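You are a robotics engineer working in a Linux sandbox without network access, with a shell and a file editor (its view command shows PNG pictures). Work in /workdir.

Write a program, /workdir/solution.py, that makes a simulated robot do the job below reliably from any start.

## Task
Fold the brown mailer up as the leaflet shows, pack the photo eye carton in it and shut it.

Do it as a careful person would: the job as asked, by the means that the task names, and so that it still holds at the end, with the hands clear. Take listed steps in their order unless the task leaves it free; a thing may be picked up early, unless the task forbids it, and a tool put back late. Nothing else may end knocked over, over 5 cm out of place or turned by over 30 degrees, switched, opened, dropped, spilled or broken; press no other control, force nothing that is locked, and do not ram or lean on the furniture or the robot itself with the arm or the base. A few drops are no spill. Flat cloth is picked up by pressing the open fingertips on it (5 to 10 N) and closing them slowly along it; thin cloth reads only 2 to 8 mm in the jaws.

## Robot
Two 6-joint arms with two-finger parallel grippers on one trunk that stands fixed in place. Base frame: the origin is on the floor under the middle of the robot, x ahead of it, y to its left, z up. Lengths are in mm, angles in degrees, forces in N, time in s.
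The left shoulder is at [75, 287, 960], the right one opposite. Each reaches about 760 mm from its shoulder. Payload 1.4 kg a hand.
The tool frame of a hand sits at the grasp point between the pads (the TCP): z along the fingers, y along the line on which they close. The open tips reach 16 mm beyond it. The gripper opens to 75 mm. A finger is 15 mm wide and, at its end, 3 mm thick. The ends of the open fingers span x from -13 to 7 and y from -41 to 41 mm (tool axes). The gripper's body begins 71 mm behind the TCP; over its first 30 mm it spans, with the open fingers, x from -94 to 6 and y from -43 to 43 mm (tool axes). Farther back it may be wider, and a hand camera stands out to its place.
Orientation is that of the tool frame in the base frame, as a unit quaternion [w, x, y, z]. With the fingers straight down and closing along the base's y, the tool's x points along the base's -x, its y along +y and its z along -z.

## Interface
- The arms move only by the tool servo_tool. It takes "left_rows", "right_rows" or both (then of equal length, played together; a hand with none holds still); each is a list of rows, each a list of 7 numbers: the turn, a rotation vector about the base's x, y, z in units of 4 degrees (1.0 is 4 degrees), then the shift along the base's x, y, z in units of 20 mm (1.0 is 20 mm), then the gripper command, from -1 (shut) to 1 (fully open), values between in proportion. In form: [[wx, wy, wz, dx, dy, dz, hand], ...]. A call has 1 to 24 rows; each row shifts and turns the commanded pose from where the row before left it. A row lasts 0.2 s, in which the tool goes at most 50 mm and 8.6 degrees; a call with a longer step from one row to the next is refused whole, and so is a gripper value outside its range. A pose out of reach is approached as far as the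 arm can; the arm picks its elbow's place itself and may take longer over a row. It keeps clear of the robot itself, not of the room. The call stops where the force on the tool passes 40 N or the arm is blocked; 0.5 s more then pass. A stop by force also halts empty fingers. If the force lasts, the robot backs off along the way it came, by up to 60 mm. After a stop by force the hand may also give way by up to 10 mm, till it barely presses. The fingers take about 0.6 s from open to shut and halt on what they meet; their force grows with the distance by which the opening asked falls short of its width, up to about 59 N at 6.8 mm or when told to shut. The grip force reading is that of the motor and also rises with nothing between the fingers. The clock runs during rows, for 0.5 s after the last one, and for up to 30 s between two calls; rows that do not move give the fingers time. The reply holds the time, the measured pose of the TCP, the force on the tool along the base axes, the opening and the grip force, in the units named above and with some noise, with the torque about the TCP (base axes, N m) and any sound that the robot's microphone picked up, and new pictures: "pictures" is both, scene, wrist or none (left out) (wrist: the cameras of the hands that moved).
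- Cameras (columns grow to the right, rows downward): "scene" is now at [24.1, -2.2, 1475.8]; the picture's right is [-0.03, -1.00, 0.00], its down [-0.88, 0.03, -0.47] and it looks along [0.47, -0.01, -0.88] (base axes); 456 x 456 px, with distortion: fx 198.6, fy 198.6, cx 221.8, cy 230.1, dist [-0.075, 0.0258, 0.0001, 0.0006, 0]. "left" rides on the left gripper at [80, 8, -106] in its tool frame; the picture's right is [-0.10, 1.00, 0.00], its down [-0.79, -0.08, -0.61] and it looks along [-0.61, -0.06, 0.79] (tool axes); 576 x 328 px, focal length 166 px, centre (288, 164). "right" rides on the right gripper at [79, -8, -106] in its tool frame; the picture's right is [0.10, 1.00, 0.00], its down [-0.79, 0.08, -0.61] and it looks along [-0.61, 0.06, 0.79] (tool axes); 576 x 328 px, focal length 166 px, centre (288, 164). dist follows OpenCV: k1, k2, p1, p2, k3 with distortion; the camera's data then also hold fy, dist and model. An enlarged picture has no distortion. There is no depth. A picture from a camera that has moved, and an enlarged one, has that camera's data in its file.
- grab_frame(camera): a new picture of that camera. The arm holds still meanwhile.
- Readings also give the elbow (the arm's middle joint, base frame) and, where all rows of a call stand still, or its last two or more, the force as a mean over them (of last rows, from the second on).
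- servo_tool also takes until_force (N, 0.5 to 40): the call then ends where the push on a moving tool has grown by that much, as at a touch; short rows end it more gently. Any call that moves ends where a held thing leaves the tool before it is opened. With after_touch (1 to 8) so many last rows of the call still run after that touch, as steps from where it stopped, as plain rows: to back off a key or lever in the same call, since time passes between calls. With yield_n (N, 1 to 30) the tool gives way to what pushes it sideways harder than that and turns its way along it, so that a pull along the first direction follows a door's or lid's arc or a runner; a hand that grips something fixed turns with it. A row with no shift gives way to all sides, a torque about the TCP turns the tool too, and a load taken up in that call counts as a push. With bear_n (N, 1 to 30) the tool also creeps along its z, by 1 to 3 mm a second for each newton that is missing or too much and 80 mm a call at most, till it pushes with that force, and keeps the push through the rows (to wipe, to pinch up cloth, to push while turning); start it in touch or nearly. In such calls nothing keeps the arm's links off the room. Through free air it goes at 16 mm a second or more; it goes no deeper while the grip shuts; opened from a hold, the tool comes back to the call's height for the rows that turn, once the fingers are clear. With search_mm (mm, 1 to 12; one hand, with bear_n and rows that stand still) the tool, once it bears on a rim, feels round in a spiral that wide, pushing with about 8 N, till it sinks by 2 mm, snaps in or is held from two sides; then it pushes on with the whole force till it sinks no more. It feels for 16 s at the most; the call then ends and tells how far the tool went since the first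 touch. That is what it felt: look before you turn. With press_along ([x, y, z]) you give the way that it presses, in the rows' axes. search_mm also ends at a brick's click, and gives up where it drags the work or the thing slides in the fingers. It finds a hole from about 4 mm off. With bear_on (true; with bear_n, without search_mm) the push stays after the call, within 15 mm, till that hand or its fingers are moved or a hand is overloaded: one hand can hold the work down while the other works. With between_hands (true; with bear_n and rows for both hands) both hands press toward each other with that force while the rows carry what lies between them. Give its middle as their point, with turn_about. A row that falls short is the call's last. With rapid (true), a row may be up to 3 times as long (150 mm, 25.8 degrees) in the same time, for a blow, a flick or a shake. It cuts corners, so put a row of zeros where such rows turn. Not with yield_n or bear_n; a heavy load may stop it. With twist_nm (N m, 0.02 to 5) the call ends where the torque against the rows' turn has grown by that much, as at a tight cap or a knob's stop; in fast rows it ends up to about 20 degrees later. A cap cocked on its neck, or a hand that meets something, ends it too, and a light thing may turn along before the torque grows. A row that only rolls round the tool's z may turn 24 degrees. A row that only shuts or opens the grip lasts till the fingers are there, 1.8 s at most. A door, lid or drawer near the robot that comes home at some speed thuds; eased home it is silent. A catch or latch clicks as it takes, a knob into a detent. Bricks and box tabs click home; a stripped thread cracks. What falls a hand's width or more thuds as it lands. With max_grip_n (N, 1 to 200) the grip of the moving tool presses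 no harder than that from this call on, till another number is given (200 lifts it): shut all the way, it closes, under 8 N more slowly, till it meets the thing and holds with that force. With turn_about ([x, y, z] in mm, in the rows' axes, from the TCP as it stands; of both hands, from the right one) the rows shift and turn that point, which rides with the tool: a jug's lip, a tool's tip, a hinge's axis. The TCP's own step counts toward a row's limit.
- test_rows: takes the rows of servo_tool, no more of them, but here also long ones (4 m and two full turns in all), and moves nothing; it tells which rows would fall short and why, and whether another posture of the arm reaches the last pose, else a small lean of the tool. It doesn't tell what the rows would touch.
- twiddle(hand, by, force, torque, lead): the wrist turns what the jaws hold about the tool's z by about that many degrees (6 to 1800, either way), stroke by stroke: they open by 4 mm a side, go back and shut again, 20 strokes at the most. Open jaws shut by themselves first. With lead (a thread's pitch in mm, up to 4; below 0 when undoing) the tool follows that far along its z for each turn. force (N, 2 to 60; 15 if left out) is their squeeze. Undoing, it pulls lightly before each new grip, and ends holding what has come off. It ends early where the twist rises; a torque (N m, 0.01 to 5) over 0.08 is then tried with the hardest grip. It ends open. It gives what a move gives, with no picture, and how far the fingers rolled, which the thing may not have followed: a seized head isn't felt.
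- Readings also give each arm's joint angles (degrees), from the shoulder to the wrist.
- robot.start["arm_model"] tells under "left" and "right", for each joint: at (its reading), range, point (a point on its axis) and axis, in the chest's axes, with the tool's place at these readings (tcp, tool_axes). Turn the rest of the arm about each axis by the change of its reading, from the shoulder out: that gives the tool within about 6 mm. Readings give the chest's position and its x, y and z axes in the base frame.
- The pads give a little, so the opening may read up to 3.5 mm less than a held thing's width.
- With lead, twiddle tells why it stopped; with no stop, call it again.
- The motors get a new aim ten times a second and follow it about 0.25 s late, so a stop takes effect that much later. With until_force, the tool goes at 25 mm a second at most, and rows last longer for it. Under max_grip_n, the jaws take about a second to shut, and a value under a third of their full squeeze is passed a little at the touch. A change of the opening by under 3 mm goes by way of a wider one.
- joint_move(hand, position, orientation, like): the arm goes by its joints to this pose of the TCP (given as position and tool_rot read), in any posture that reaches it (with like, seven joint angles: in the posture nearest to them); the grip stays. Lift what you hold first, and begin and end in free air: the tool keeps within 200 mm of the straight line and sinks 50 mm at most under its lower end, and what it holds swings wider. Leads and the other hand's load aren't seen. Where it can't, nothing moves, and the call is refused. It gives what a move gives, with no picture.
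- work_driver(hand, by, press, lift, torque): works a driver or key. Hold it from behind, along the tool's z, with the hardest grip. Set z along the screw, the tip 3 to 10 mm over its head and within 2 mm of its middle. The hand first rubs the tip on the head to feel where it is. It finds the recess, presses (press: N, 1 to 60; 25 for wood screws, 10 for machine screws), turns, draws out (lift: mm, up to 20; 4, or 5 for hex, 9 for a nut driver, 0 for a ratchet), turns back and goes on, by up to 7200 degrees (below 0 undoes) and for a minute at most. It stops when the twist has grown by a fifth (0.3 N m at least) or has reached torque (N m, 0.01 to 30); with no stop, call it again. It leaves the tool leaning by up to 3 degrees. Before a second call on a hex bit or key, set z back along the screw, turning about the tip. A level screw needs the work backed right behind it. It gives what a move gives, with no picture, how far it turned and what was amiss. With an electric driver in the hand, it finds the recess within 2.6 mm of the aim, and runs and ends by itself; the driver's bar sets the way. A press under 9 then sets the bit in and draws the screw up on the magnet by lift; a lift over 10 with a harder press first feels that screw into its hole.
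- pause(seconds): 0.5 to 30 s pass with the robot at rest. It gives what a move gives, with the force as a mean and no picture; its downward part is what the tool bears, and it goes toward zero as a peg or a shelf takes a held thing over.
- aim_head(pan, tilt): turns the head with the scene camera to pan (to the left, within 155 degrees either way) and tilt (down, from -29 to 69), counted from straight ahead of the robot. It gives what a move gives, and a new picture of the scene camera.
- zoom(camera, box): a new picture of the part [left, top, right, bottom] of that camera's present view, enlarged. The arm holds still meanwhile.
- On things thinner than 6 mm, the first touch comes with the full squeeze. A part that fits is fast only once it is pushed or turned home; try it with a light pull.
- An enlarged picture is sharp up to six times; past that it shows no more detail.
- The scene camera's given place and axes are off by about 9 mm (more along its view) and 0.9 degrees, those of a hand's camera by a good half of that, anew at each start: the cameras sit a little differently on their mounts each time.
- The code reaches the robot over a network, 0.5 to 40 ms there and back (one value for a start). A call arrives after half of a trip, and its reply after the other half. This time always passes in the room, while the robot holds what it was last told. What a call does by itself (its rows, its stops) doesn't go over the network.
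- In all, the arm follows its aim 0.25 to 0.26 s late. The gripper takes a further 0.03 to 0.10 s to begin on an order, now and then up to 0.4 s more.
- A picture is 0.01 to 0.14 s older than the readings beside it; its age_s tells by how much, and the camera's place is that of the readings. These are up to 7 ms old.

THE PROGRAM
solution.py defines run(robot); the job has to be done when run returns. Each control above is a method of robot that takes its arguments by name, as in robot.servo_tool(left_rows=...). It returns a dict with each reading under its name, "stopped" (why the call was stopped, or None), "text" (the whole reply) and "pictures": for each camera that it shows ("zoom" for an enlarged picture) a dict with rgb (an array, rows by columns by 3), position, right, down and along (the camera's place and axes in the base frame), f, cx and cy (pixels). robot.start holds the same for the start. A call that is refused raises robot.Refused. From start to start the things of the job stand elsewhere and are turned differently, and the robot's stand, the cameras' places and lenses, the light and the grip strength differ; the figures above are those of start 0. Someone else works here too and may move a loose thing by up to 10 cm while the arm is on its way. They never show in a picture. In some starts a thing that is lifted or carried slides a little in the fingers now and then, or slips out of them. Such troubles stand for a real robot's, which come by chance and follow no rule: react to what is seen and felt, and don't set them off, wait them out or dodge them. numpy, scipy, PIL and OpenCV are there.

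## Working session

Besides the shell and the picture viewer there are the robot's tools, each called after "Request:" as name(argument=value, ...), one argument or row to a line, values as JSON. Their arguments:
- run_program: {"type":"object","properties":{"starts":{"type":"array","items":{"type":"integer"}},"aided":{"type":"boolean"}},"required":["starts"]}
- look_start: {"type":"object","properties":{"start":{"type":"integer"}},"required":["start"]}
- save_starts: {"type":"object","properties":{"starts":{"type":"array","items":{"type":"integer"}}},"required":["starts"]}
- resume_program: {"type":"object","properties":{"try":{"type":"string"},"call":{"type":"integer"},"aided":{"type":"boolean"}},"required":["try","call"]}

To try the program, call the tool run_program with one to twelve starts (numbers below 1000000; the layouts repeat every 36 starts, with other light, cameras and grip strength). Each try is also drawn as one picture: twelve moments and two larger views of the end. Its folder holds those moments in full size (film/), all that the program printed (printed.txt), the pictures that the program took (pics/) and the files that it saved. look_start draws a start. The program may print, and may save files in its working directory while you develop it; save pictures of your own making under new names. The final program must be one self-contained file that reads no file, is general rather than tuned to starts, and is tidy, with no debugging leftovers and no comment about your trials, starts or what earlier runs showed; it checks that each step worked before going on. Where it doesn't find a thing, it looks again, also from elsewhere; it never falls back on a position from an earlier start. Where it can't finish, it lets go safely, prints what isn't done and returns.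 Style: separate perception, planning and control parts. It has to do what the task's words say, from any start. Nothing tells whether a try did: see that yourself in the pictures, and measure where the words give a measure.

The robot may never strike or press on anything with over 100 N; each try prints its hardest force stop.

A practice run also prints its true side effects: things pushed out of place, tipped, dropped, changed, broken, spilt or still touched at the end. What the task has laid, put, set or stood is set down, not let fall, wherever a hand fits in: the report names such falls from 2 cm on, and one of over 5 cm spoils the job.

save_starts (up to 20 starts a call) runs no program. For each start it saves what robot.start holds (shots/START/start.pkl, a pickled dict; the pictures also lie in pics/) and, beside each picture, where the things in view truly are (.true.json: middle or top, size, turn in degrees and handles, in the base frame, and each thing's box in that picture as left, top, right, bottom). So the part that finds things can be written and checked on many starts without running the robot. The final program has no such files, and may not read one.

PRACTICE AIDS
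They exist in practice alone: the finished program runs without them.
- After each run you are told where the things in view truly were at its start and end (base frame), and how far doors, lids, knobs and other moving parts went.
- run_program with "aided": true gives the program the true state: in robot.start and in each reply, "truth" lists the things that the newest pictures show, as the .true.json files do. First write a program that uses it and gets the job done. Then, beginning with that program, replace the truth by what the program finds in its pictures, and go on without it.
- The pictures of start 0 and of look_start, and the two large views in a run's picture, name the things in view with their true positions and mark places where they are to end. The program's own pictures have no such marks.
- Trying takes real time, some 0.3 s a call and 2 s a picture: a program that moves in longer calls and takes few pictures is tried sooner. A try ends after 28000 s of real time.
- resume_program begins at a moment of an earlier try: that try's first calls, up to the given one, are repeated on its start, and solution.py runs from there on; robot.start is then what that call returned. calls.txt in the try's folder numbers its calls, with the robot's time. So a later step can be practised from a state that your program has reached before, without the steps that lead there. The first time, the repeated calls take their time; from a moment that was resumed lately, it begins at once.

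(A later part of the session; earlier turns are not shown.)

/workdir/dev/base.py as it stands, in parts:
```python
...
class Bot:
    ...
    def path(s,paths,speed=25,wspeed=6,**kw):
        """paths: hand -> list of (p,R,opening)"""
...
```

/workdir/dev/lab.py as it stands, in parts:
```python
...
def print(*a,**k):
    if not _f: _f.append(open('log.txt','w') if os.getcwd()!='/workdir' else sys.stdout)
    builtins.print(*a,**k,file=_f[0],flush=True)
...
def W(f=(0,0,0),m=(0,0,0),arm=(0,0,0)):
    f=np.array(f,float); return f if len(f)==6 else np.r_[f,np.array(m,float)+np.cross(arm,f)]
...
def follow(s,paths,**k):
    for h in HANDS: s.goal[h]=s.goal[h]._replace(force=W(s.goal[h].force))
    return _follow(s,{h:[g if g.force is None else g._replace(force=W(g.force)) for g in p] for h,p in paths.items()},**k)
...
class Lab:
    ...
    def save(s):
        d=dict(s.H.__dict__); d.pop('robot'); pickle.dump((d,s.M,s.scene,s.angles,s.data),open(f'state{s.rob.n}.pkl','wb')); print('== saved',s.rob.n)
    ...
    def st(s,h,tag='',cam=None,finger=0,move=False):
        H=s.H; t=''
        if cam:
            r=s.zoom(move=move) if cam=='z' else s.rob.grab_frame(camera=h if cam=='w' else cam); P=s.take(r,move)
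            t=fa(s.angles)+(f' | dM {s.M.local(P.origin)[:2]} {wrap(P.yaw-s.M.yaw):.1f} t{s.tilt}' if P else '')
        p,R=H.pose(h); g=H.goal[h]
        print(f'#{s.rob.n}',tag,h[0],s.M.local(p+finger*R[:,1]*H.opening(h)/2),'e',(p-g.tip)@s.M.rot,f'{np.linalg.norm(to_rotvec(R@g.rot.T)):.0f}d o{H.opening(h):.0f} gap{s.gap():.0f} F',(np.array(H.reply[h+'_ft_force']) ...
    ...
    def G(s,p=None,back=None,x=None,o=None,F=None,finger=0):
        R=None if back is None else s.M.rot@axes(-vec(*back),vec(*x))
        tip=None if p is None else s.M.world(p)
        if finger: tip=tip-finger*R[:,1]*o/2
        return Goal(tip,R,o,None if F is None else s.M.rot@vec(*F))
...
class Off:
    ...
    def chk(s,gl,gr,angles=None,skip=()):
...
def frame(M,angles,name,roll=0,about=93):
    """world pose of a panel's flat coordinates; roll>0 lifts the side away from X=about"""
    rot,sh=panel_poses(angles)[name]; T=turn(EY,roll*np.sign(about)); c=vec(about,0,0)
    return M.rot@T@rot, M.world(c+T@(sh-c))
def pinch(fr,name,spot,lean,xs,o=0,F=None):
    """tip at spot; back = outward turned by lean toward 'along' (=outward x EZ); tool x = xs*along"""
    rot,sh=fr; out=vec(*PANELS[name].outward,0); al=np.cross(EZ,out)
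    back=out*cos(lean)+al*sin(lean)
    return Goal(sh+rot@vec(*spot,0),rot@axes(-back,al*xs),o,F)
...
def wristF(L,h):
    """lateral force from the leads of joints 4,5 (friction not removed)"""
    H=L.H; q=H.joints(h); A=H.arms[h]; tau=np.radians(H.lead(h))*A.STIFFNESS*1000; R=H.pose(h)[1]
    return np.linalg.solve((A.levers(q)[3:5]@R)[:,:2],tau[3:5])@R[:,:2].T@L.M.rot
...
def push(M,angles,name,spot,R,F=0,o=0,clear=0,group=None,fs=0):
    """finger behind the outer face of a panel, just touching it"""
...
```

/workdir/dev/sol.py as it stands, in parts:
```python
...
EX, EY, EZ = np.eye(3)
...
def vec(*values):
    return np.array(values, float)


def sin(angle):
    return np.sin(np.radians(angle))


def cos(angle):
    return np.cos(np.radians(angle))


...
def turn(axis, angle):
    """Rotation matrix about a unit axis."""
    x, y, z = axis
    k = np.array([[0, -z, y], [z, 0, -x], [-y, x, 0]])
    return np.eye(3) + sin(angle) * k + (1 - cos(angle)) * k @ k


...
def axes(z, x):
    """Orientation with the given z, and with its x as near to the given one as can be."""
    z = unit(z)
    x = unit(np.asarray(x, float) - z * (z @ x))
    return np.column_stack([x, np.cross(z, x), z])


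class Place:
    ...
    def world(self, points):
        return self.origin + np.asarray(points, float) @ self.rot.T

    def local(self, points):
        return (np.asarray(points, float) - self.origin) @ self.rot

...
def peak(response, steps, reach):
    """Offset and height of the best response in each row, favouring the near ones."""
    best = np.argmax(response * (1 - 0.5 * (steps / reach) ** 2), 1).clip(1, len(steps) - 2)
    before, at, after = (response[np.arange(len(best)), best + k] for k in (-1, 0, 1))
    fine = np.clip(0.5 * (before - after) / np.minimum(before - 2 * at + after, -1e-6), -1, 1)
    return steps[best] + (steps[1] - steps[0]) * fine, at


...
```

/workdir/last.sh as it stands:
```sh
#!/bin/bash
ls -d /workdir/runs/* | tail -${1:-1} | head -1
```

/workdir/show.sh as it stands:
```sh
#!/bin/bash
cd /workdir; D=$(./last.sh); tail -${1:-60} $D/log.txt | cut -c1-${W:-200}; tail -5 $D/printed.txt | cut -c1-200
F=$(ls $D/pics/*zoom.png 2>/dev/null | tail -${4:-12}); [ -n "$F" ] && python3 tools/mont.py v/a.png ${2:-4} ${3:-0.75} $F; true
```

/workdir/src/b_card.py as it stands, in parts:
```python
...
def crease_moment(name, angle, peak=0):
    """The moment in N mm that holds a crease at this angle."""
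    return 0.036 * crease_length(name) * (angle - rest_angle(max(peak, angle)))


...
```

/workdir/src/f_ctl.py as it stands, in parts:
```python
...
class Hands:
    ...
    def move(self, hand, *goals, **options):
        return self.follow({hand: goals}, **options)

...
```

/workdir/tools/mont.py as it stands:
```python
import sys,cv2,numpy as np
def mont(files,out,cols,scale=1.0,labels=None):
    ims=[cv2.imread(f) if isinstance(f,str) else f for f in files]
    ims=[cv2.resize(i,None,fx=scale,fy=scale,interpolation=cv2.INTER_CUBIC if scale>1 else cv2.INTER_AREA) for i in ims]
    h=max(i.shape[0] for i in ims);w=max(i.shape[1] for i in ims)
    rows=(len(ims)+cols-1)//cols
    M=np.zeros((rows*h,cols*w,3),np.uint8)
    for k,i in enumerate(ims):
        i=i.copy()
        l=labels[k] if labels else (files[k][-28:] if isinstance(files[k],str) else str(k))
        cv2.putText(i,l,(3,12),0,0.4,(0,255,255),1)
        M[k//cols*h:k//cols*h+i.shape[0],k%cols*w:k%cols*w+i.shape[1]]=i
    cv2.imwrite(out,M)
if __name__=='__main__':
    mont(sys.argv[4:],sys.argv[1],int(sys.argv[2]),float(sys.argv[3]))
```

```bash
cd /workdir; W=260 ./show.sh 40 4 0.7 4
```

```text
#90 hold [  0.   0. -18.] l [-42.4  85.1   0.3] e [-2.4 -0.9 -2.7] 1d o0 gap183 F [-1. -2. 17.] 
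#92 45 l:lim51,st79 r:lim29,st127 r [ 65.7 -30.2 101.3] e [ 3.6 -0.3 -4.9] 2d o2 gap152 F [-1. -6.  0.] B=40 F=34 | dM [ 2.6 16.4] 1.8 t41
#94 88 l:lim51,st79 r:lim7,st82 r [ 63.2  66.5 140.2] e [ 1.1 11.9  0.1] 5d o2 gap85 F [ -1. -10.   1.] B=91 | dM [ 1.6 61.1] 2.1 t91
#96 46 r [ 65.5 -26.7 106.1] e [ 3.4  3.2 -1.2] 2d o2 gap150 F [ 0.  4. -0.] B=44 F=27 | dM [ 2.8 19.1] 1.8 t45
#100 down r [ 61.4 -69.   24.8] e [3.2 3.7 0.7] 1d o2 gap277 F [ 1. -5.  9.] B=32 F=60 | dM [0. 0.] 0.0 t1
#102 100 r [ 61.9 -52.8  27.6] e [0.7 4.7 0.8] 1d o2 gap199 F [ 0. -3. 11.] Ro=2 B=32 F=98 | dM [0. 0.] 0.0 t1
== saved 102
```

View /workdir/v/a.png

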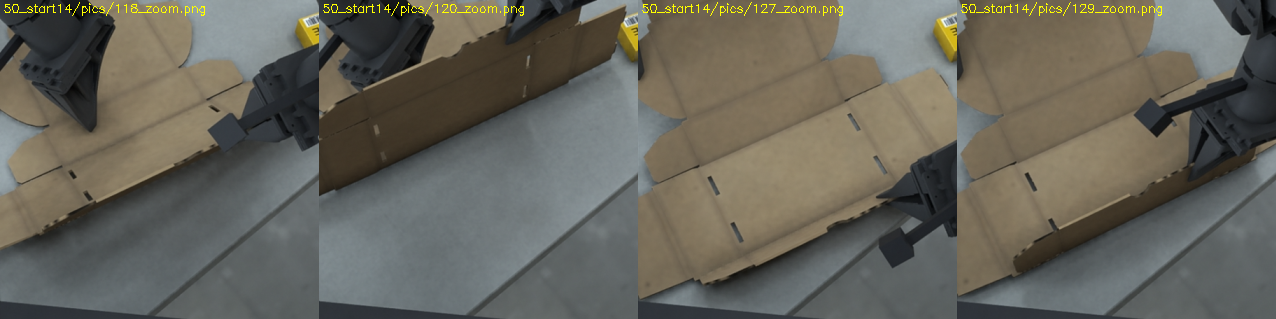

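```bash
cd /workdir; cat > solution.py <<'E'
import sys; sys.path.insert(0,'/workdir/dev')
from lab import *
def run(robot):
    L=Lab(robot,'050',102); H=L.H; G=L.G; lean=15; spot=[62.1,-82.2]; peak={'front':100,'back':91}
    def P(f,down=0,Fh=0,X=0):
        g=pinch(frame(L.M,{'front':f},'front'),'front',spot,lean,-1)
        Mf=.55*crease_moment('front',f,peak['front']); hinge=L.M.world((62,-56.5,1.5))
        w=W(vec(0,0,-down),-Mf*L.M.rot[:,0],hinge-g.tip)+W(L.M.rot@vec(0,Fh,0),arm=L.M.world((X,0,0))-g.tip)
        return g._replace(force=w)
    def A(a,F=0,clear=0,az=45,el=37,roll=60,X=-70,Y=160):
        b=vec(-cos(el)*cos(az),cos(el)*sin(az),sin(el)); R=L.M.rot@axes(-b,vec(0,-1,0))@turn(EZ,roll)
        return push(L.M,{'back':a},'lid',(X,Y),R,F,clear=clear)
    h='left'; g=A(32,clear=6); print(L.M.local(g.tip))
    H.move(h,G((-190,130,100)),g._replace(tip=g.tip+L.M.rot@vec(-90,0,25)),speed=25); H.move(h,g._replace(tip=g.tip+L.M.rot@vec(-40,0,0)),g,speed=12); L.st(h,'behind '+L.chk(),'z')
    def stage(tag,*rows):
        H.follow({'left':[A(a,F,el=el) for a,F,f,el in rows],'right':[P(f,5,F*sin(a)*.7,-70) for a,F,f,el in rows]},speed=12); L.st(h,f'{tag} {wristF(L,h)} '+L.chk(),'z'); L.st('right')
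    stage('60',(45,.4,100,37),(60,.7,100,37))
    stage('90',(75,1,100,37),(90,1.3,95,37))
    stage('120',(105,1.4,80,40),(120,1.4,62,45))
    stage('150',(135,1.4,58,50),(150,1.4,56,55))
    stage('off',(130,1,58,50),(110,.6,60,42),(90,.2,62,37),(62,0,62,37)); L.save()
E
rm -f v/a.png
```

```text
(no output)
```

Request:
resume_program(
  try="runs/050_start14",
  call=102,
  aided=true,
)

```text
start 14: the program ran to its end; ended at 164 s after 13 calls; force stops 0; side effects: mailer front is still touched; picture: runs/051_start14/film.png
truly, at the start (base frame, mm): brown mailer middle [382.0, 86.0, 731.0], turned -81.0 degrees; photo eye carton middle [549.0, -175.0, 743.0], turned 117.0 degrees; brown mailer inside top [386.0, 86.0, 733.0], turned -81.0 degrees; brown mailer left front ear middle [283.0, 185.0, 731.0], turned to -0.0 degrees (shut 90.0, open 0.0); brown mailer front wall middle [301.0, 72.0, 731.0], turned to 0.0 degrees (shut 90.0, open 0.0); brown mailer left outer wall middle [363.0, 204.0, 731.0], turned to -0.0 degrees (shut 90.0, open 0.0); brown mailer left wall top middle [358.0, 233.0, 731.0], turned to 0.0 degrees (shut 90.0, open 0.0); brown mailer left inner wall middle [353.0, 262.0, 731.0], turned to 0.0 degrees (shut 90.0, open 0.0); brown mailer left back ear middle [444.0, 212.0, 731.0], turned to 0.0 degrees (shut 90.0, open 0.0); brown mailer back wall middle [465.0, 99.0, 731.0], turned to -0.0 degrees (shut 90.0, open 0.0); brown mailer right front ear middle [321.0, -41.0, 731.0], turned to -0.0 degrees (shut 90.0, open 0.0); brown mailer right outer wall middle [402.0, -33.0, 731.0], turned to -0.0 degrees (shut 90.0, open 0.0); brown mailer left lid wing middle [529.0, 212.0, 731.0], turned to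 0.0 degrees (shut 90.0, open 0.0); brown mailer right wall top middle [407.0, -62.0, 731.0], turned to 0.0 degrees (shut 90.0, open 0.0); brown mailer right back ear middle [482.0, -14.0, 731.0], turned to 0.0 degrees (shut 90.0, open 0.0); brown mailer lid middle [545.0, 112.0, 731.0], turned to -0.0 degrees (shut 90.0, open 0.0)
truly, at the end (base frame, mm): brown mailer middle [337.0, 23.0, 734.0], turned -54.0 degrees; photo eye carton middle [549.0, -175.0, 743.0], turned 117.0 degrees; brown mailer inside top [340.0, 25.0, 736.0], turned -54.0 degrees; brown mailer left lid wing middle [364.0, 165.0, 833.0], turned to 1.4 degrees (shut 90.0, open 0.0); brown mailer right front ear middle [351.0, -110.0, 754.0], turned to 0.1 degrees (shut 90.0, open 0.0); brown mailer front wall middle [282.0, -18.0, 758.0], turned to 62.0 degrees (shut 90.0, open 0.0); brown mailer lid middle [424.0, 84.0, 830.0], turned to 0.5 degrees (shut 90.0, open 0.0); brown mailer tuck flap middle [453.0, 104.0, 899.0], turned to 0.0 degrees (shut 90.0, open 0.0); brown mailer right outer wall middle [408.0, -74.0, 732.0], turned to 1.3 degrees (shut 90.0, open 0.0); brown mailer left back ear middle [324.0, 155.0, 759.0], turned to -0.4 degrees (shut 90.0, open 0.0); brown mailer right wall top middle [426.0, -98.0, 732.0], turned to 0.3 degrees (shut 90.0, open 0.0); brown mailer back wall middle [393.0, 63.0, 757.0], turned to 62.8 degrees (shut 90.0, open 0.0); brown mailer right inner wall middle [444.0, -121.0, 732.0], turned to 0.0 degrees (shut 90.0, open 0.0); brown mailer right back ear middle [461.0, -29.0, 753.0], turned to -1.4 degrees (shut 90.0, open 0.0); brown mailer right lid wing middle [484.0, 3.0, 828.0], turned to 0.4 degrees (shut 90.0, open 0.0); brown mailer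 left front ear middle [214.0, 74.0, 759.0], turned to 0.1 degrees (shut 90.0, open 0.0)
truly, parts that move: brown mailer left front ear turns from 90 (shut) to 0 (open) degrees: -0 at the start, -0 to 0.1 on the way, 0.1 at the end; brown mailer front wall turns from 90 (shut) to 0 (open) degrees: 0 at the start, -0.5 to 98.6 on the way, 62 at the end; brown mailer left outer wall turns from 90 (shut) to 0 (open) degrees: -0 at the start, -0 to 0.9 on the way, 0.3 at the end; brown mailer left wall top turns from 90 (shut) to 0 (open) degrees: 0 at the start, 0 to 0.2 on the way, 0.2 at the end; brown mailer left inner wall turns from 90 (shut) to 0 (open) degrees: 0 at the start, 0 to 0 on the way, -0 at the end; brown mailer left back ear turns from 90 (shut) to 0 (open) degrees: 0 at the start, -0.4 to 0.2 on the way, -0.4 at the end; brown mailer back wall turns from 90 (shut) to 0 (open) degrees: -0 at the start, -0 to 134 on the way, 62.8 at the end; brown mailer right front ear turns from 90 (shut) to 0 (open) degrees: -0 at the start, -0 to 0.1 on the way, 0.1 at the end
```

```bash
cd /workdir; W=260 ./show.sh 40 3 0.7 6
```

```text
[-70.  182.   -4.1]
   #103 ! stopped in row 8 (left hand): the arm was blocked; the commanded pose is now the measured one the left forearm leant on something, up to 23 N stopped in row 8 (left hand): the arm was blocked; the commanded pose is now the measured one
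   #104 ! None the left forearm leant on something, up to 9 N
#105 behind l:lim29,st53 r:lim30,st93 l [-74.6 190.2   2.8] e [-4.6  8.2  6.9] 3d o0 gap243 F [-7. -0.  8.] B=32 F=99 | dM [0.1 0.2] -0.1 t1
#107 60 [ 1.6 -1.1  2.3] l:lim34,st98 r:lim31,st92 l [-72.7 122.7  90.5] e [-2.7  4.4  5.2] 2d o0 gap157 F [ 2.  5. -2.] B=61 F=94 lid=2 | dM [-2.4  9.2] 1.1 t3
#107  r [ 60.2 -42.6  35.2] e [-1.9  9.4  8.4] 3d o2 gap157 F [-0. -3.  1.] 
#109 90 [ 1.5 -1.3  2.4] l:lim34,st114 r:lim31,st99 l [-71.7  67.2 112.5] e [-1.7  4.2  7.5] 2d o0 gap120 F [ 2.  6. -2.] B=82 F=95 lid=3 | dM [-2.9  0.7] 2.1 t2
#109  r [ 60.2 -50.4  33.5] e [-1.9  3.9  6.4] 2d o2 gap120 F [-0.  3. -2.] 
#111 120 [ 1.3 -0.1  1. ] l:lim42,st85 r:lim33,st73 l [-73.   17.9 100.1] e [-3.   7.8  5.9] 2d o0 gap160 F [ 3.  5. -0.] Ro=2 B=84 F=84 lid=2 | dM [ -4.  -22.2] 3.3 t19
#111  r [ 60.2 -81.2  28.1] e [ -1.9 -12.6   3.9] 4d o2 gap160 F [-1.  0. -1.] 
#113 150 [ 2.1 -1.4  1.5] l:lim48,st46 r:lim27,st57 l [-73.  -14.7  60.6] e [-3.  16.1  3.5] 4d o0 gap135 F [-1.  4.  4.] Ro=2 B=134 F=73 | dM [ -6.5 -20.9] 4.4 t15
#113  r [ 58.8 -82.3  25.8] e [ -3.3 -11.4   3. ] 4d o2 gap135 F [ 1. -4.  7.] 
#115 off [-0.1 -1.6  1.2] l:lim35,st99 r:lim33,st68 l [-72.9 122.5  91.4] e [-2.9  8.   3.5] 3d o0 gap240 F [-2. -5.  1.] B=63 F=62 | dM [ -3.9 -10.1] 3.2 t1
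#115  r [ 60.9 -73.3  28.1] e [-1.2 -4.7  4. ] 2d o2 gap240 F [ 1.  0. -2.] 
== saved 115
```

View /workdir/v/a.png

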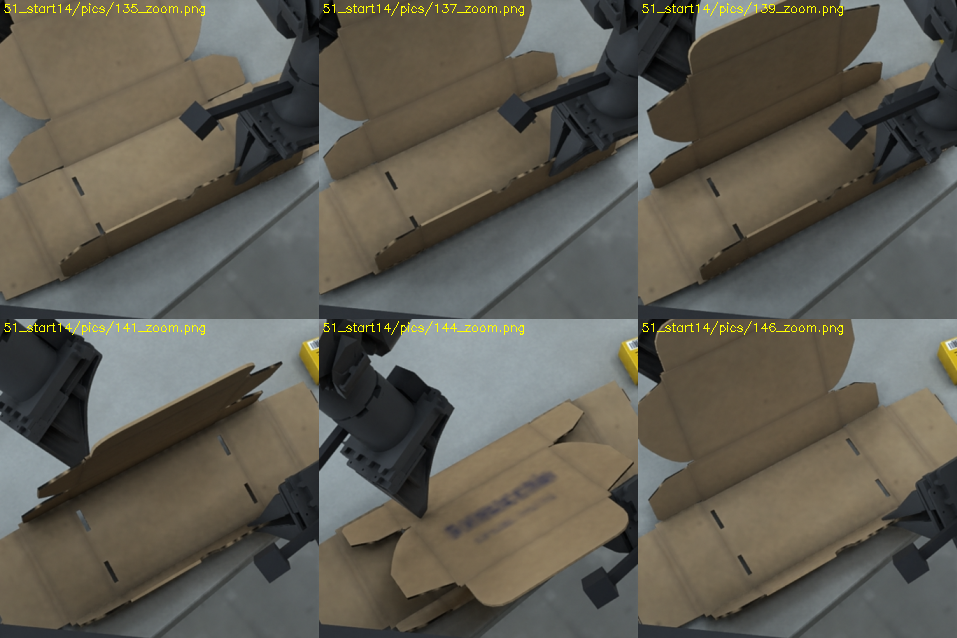

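```bash
cd /workdir; ls; ls runs | tail -5; wc -l src/*.py dev/*.py
```

```text
build.py
dev
last.sh
pics
runs
shots
show.sh
solution.py
src
start0
tools
v
047_start14
048_start14
049_start14
050_start14
051_start14
REVISED LAW: unbroken crease stiff (~15Nmm/deg/180mm, breaks at ~12deg/180Nmm), broken crease SOFT k~1.44 (0.008/mm), friction ~3deg, rest~.6*(max-24)+3.5 ; lid crease stays straight when pushing lid. 134->63, 91->32 (gravity). Pitch trick works (run 050), push over works (051) but floor tips unless tip slides toward hinge.
   91 src/a_geom.py
  108 src/b_card.py
  142 src/c_arm.py
  117 src/d_see.py
   52 src/e_plan.py
  127 src/f_ctl.py
  131 dev/base.py
   48 dev/card.py
   64 dev/ctl.py
  202 dev/lab.py
   27 dev/opt.py
  637 dev/sol.py
   50 dev/vis.py
 1796 total
```

```bash
cd /workdir; cat src/a_geom.py src/b_card.py src/c_arm.py
```

```text
"""Fold the brown mailer, pack the photo eye carton in it and shut the lid.

Lengths are in mm, angles in degrees, forces in N. The parts, in order: geometry, models of the
card and of the arms, perception, planning, control, and the job itself.
"""
from collections import namedtuple

import cv2
import numpy as np
from scipy import ndimage
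from scipy.optimize import least_squares
from scipy.spatial.transform import Rotation

# ---------------------------------------------------------------------------------- geometry

EX, EY, EZ = np.eye(3)
HANDS = ('left', 'right')
OTHER = {'left': 'right', 'right': 'left'}
SIGN = {'left': -1, 'right': 1}
TABLE = 730.0


class Failure(Exception):
    """A step could not be finished."""


def vec(*values):
    return np.array(values, float)


def sin(angle):
    return np.sin(np.radians(angle))


def cos(angle):
    return np.cos(np.radians(angle))


def bearing(v):
    return np.degrees(np.arctan2(v[1], v[0]))


def wrap(angle, period=360):
    return (angle + period / 2) % period - period / 2


def unit(v):
    v = np.asarray(v, float)
    return v / (np.linalg.norm(v, axis=-1, keepdims=True) + 1e-12)


def turn(axis, angle):
    """Rotation matrix about a unit axis."""
    x, y, z = axis
    k = np.array([[0, -z, y], [z, 0, -x], [-y, x, 0]])
    return np.eye(3) + sin(angle) * k + (1 - cos(angle)) * k @ k


def from_rotvec(v):
    return turn(unit(v), np.linalg.norm(v))


def to_rotvec(rot):
    return Rotation.from_matrix(rot).as_rotvec(degrees=True)


def blend(rot0, rot1, share):
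    return from_rotvec(to_rotvec(rot1 @ rot0.T) * share) @ rot0


def axes(z, x):
    """Orientation with the given z, and with its x as near to the given one as can be."""
    z = unit(z)
    x = unit(np.asarray(x, float) - z * (z @ x))
    return np.column_stack([x, np.cross(z, x), z])


class Place:
    """A frame lying on the table top."""

    def __init__(self, x, y, yaw):
        self.origin, self.yaw, self.rot = vec(x, y, TABLE), yaw, turn(EZ, yaw)

    def world(self, points):
        return self.origin + np.asarray(points, float) @ self.rot.T

    def local(self, points):
        return (np.asarray(points, float) - self.origin) @ self.rot

    def values(self):
        return vec(*self.origin[:2], self.yaw)


# ---------------------------------------------------------------------------- model: the card
# The mailer's frame lies under the middle of its floor: x to its right, y toward its lid.

HALF = 1.5
Panel = namedtuple('Panel', 'parent hinge outward outline')


def mirrored(outline):
    return [(-x, y) for x, y in outline[::-1]]


def flipped(outline):
    return [(x, -y) for x, y in outline[::-1]]


def cut_pattern():
    """The panels of the flat blank, each with the crease that joins it to its parent."""
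    def whole(half):
        return half + mirrored(half)

    def band(half):
        return half + flipped(half)

    panels = {
        'floor': Panel(None, (0, 0), (0, 1), whole([(93, -56.5), (93, 56.5)])),
        'front': Panel('floor', (0, -56.5), (0, -1), whole(
            [(0.01, -98.3), (5.5, -99.8), (9.5, -103.8), (11, -109.3), (90, -109.3), (90, -56.5)])),
        'back': Panel('floor', (0, 56.5), (0, 1), whole([(90, 56.5), (90, 109.4)])),
        'lid': Panel('back', (0, 109.4), (0, 1), whole([(82.4, 109.4), (82.4, 218.7)])),
        'flap': Panel('lid', (0, 218.7), (0, 1), whole(
            [(77.2, 218.7), (77.2, 243), (74.5, 254), (66.5, 262.2), (56, 265)]))}
    ear = [(90, 59.5), (138.3, 59.5), (142.3, 63.5), (142.3, 91.3), (117, 105.3), (90, 107.3)]
    wing = [(82.4, 112.3), (89, 113.3), (96, 117.3), (104, 124), (112, 133.5), (119, 144.5),
            (125.8, 158), (125.8, 196.3), (82.4, 211.8)]
    outer = band([(93, -56.5), (99, -57.8), (146, -57.8)])
    top = band([(146, -53.6), (153, -53.4)])
    inner = band([(153, -53.4), (204, -50.6), (204, -39.5), (206.7, -38), (206.7, -21), (204, -19.5)])
    for side in HANDS:
        for name, parent, x, outline in (
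                ('front ear', 'front', 90, flipped(ear)), ('back ear', 'back', 90, ear),
                ('wing', 'lid', 82.4, wing), ('outer', 'floor', 93, outer),
                ('top', side + ' outer', 146, top), ('inner', side + ' top', 153, inner)):
            panels[f'{side} {name}'] = Panel(parent, (x * SIGN[side], 0), (SIGN[side], 0),
                                             outline if side == 'right' else mirrored(outline))
    return panels


PANELS = cut_pattern()
NAMES = list(PANELS)
SLOTS = [[(s * x, t * y) for x, y in ((84.5, 17.8), (89, 17.8), (89, 41.3), (84.5, 41.3))]
         for s in (1, -1) for t in (1, -1)]


def panel_poses(angles):
    """For each panel (rot, shift), which take its flat mid-plane points to the mailer's frame."""
    poses = {'floor': (np.eye(3), vec(0, 0, HALF))}
    for name in NAMES[1:]:
        panel = PANELS[name]
        rot, shift = poses[panel.parent]
        fold = turn((panel.outward[1], -panel.outward[0], 0), angles.get(name, 0.0))
        hinge = vec(*panel.hinge, 0)
        poses[name] = rot @ fold, shift + rot @ (hinge - fold @ hinge)
    return poses


def crease_length(name):
    panel = PANELS[name]
    ends = [p for p in np.array(panel.outline) if abs((p - panel.hinge) @ panel.outward) < 0.1]
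    return np.ptp(np.array(ends) @ vec(panel.outward[1], panel.outward[0]))


def rest_angle(peak):
    """The angle to which a crease springs back once it has been folded this far."""
    return 0.6 * max(peak - 18, 0)


def crease_moment(name, angle, peak=0):
    """The moment in N mm that holds a crease at this angle."""
    return 0.009 * crease_length(name) * (angle - rest_angle(max(peak, angle)))


def rim_samples(step=4.0):
    """Rows of (panel, x, y, outward x, outward y, joined panel or -1) along all outlines."""
    outlines = [np.array(PANELS[name].outline, np.float32) for name in NAMES]
    loops = [(i, loop, 1) for i, loop in enumerate(outlines)]
    loops += [(0, np.array(slot, np.float32), -1) for slot in SLOTS]
    rows = []
    for index, loop, sense in loops:
        sense *= np.sign(cv2.contourArea(loop, True))
        for a, b in zip(loop, np.roll(loop, -1, 0)):
            length = np.linalg.norm(b - a)
            if length < 5:
                continue
            along = (b - a) / length
            outward = sense * vec(along[1], -along[0])
            count = max(1, int((length - 2) / step))
            for share in (np.arange(count) + 0.5) / count:
                point = a + along * (1 + share * (length - 2))
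                probe = tuple(map(float, point + 0.5 * outward))
                joined = [i for i, other in enumerate(outlines)
                          if i != index and cv2.pointPolygonTest(other, probe, False) > 0]
                rows.append((index, *point, *outward, joined[0] if joined else -1))
    return np.array(rows)


RIM = rim_samples()


# ---------------------------------------------------------------------------- model: the arms
# An arm's pose is that of its tip: the point midway between the ends of its fingers.

TIP = vec(0, 0, 16)
NO_FORCE = np.zeros(6)
Sighting = namedtuple('Sighting', 'joints lead mount position rot weight')


class Arm:
    """Kinematics of one arm, and the errors between what its motors read and where it truly is."""
    LOW = vec(-148, -88, 2, -88, 2, -118)
    HIGH = vec(173, 118, 175, 88, 178, 118)
    LINKS = np.array([[20, 0, 0], [0, 0, 264], [-60, 0, 245], [0, 0, 74], [0, 0, 0], [44, 0, 182.3]])
    CENTRES = np.array([[0, 0, 0], [0, 0, 132], [-54, 0, 122], [0, 0, 55], [0, 0, 35], [0, 0, 90]])
    MASSES = vec(0.15, 1.47, 0.98, 0.47, 0.4, 0.8)
    STIFFNESS = vec(80, 80, 80, 10, 10, 10)            # N m per radian
    FRICTION = vec(0.37, 0.47, 0.4, 0.62, 0.65, 0.62)  # lead of the command that starts an unloaded joint
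    BINDING = vec(0.086, 0.086, 0.086, 0.38, 0.38, 0.38)  # and its growth for each N m of load
    SAG = vec(0, 0.039, 0.084, 0.254, 0.579, 0)        # degrees per N m of weight
    PLAY = vec(0.175, 0.071, 0.031, 0.05, 0.104, 0.062)
    # Balls that cover the arm: link, middle in the link's frame, radius.
    BALLS = np.array([
        (1, 0, 0, 130, 45), (1, 0, 0, 200, 45), (2, 0, 0, 0, 60), (2, -55, 0, 40, 52), (2, -60, 0, 100, 42),
        (2, -60, 0, 150, 40), (2, -60, 0, 200, 38), (2, -60, 0, 245, 38), (3, -42, 0, 28, 34), (3, -45, 0, 74, 33),
        (3, -72, 0, 74, 37), (4, 0, 0, -12, 35), (4, 0, 0, 25, 32), (4, 0, 0, 55, 33),
        *[(5, x, y, 95, 26) for x in (-30, 0, 30) for y in (-27, 27)], (5, 12, 0, 130, 32), (5, 36, 0, 160, 16),
        (5, 55, 0, 45, 12), (5, 90, 0, 50, 12), (5, 126, 0, 55, 24)])
    # Unknown at the start: joint offsets, camera shift and turn, shoulder shift and turn.
    USUAL = vec(*[0] * 16, -0.75, 0)
    SPREAD = vec(0.5, 0.5, 0.5, 2.5, 2, 1.5, 4, 4, 4, 0.5, 0.5, 0.5, 16, 14, 8, 0.3, 0.4, 1)

    def __init__(self, hand, shoulder):
        self.sign, self.shoulder = SIGN[hand], np.asarray(shoulder, float)
        self.errors, self.sightings = self.USUAL.copy(), []

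    def links(self, q):
        """Each joint's point and axis and each link's orientation, then the tip."""
        s, point, rot = self.sign, self.shoulder, np.eye(3)
        points, spins, rots = [], [], []
        for axis, angle, link in zip((s * EZ, EY, EY, EY, s * EX, s * EZ), q - vec(0, 0, 0, 0, 90, 0),
                                     self.LINKS):
            points.append(point)
            spins.append(rot @ axis)
            rot = rot @ turn(axis, angle)
            rots.append(rot)
            point = point + rot @ link
        return np.array(points), np.array(spins), np.array(rots), point

    def forward(self, q):
        _, _, rots, tip = self.links(q)
        return tip, rots[-1]

    def spheres(self, q):
        points, _, rots, _ = self.links(q)
        link = self.BALLS[:, 0]
        return points[link] + np.einsum('kij,kj->ki', rots[link], self.BALLS[:, 1:4]), self.BALLS[:, 4]

    def inverse(self, tip, rot):
        """Joint angles for a pose, and how far they are from the nearest limit."""
        wrist = tip - rot @ self.LINKS[5] - self.shoulder
        heading = bearing(wrist)
        r = turn(EZ, -heading) @ rot
        pitch = (bearing((r[2, 2], r[0, 2])) + 60) % 360 - 60
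        out, up = np.hypot(*wrist[:2]) - 20 - 74 * sin(pitch), wrist[2] - 74 * cos(pitch)
        upper, lower, span = 264, np.hypot(60, 245), np.hypot(out, up)
        bend = np.degrees(np.arccos(np.clip((span**2 - upper**2 - lower**2) / (2 * upper * lower), -1, 1)))
        shoulder = bearing((up, out)) - bearing((upper + lower * cos(bend), lower * sin(bend)))
        elbow = bend + bearing((245, 60))
        q = vec(self.sign * heading, shoulder, elbow, pitch - shoulder - elbow,
                90 - self.sign * np.degrees(np.arcsin(np.clip(r[1, 2], -1, 1))),
                self.sign * bearing((r[1, 1], r[1, 0])))
        return q, min((q - self.LOW).min(), (self.HIGH - q).min(), 0.7 * (upper + lower - span))

    def weight(self, q):
        """The torque of the arm's weight about each joint."""
        points, spins, rots, _ = self.links(q)
        centres = points + np.einsum('kij,kj->ki', rots, self.CENTRES)
        mass = np.cumsum(self.MASSES[::-1])[::-1, None]
        moment = np.cumsum((self.MASSES[:, None] * centres)[::-1], 0)[::-1] - mass * points
        return (np.cross(moment, -0.00981 * EZ) * spins).sum(1)

    def sag(self, q):
        return self.SAG * self.weight(q)

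    def levers(self, q):
        """The tip's shift for a radian of each joint."""
        points, spins, _, tip = self.links(q)
        return np.cross(spins, tip - points)

    def torques(self, q, load):
        """The joint torques in N m at which the tip gives out this force and this moment in N mm."""
        points, spins, _, tip = self.links(q)
        return (np.cross(spins, tip - points) @ load[:3] + spins @ load[3:]) / 1000

    def give(self, q, load):
        """The lead of the command over the joints that makes the tip give out this load."""
        return np.degrees(self.torques(q, load) / self.STIFFNESS)

    def friction(self, q, load=NO_FORCE):
        return self.FRICTION + self.BINDING * np.abs(self.weight(q) - self.torques(q, load))

    def bearable(self, goal, force):
        """The force, scaled down till the lead that it takes does not count as a blocked arm."""
        q, _ = self.readings(goal.tip, goal.rot)
        (tip0, rot0), (tip1, rot1) = self.forward(q), self.forward(q + self.give(q, force))
        return force * min(1, 88 / np.linalg.norm(tip1 - tip0), 13 / np.linalg.norm(to_rotvec(rot1 @ rot0.T)))

    def true_pose(self, q, lead, errors=None):
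        """Where the tip truly is at these readings; lead is the command less the reading."""
        errors = self.errors if errors is None else errors
        tip, rot = self.forward(q + errors[:6] + self.sag(q) - self.PLAY * np.clip(lead / self.friction(q), -1, 1))
        lean = from_rotvec(errors[15:])
        return self.shoulder + errors[12:15] + lean @ (tip - self.shoulder), lean @ rot

    def readings(self, tip, rot):
        """The readings at which the tip truly has this pose, and their margin to the limits."""
        lean = from_rotvec(self.errors[15:])
        q, margin = self.inverse(self.shoulder + (tip - self.shoulder - self.errors[12:15]) @ lean, lean.T @ rot)
        q = q - self.errors[:6] - self.sag(q)
        return q, min((q - self.LOW).min(), (self.HIGH - q).min(), margin + 3)

    def camera_pose(self, q, lead, mount, errors=None):
        errors = self.errors if errors is None else errors
        tip, rot = self.true_pose(q, lead, errors)
        return tip + rot @ (mount[0] + errors[6:9]), rot @ from_rotvec(errors[9:12]) @ mount[1]

    def learn(self, sighting):
        """Refit the errors to all measured poses of the hand's camera."""
        self.sightings.append(sighting)

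        def misfit(errors):
            rows = [(errors - self.USUAL) / self.SPREAD]
            for seen in self.sightings:
                position, rot = self.camera_pose(seen.joints, seen.lead, seen.mount, errors)
                rows.append(seen.weight @ np.r_[position - seen.position, to_rotvec(rot @ seen.rot.T)])
            return np.concatenate(rows)

        fit = least_squares(misfit, self.errors, x_scale=self.SPREAD, max_nfev=4)
        self.errors = fit.x
        return np.sqrt(np.mean(fit.fun[-6:] ** 2))
```

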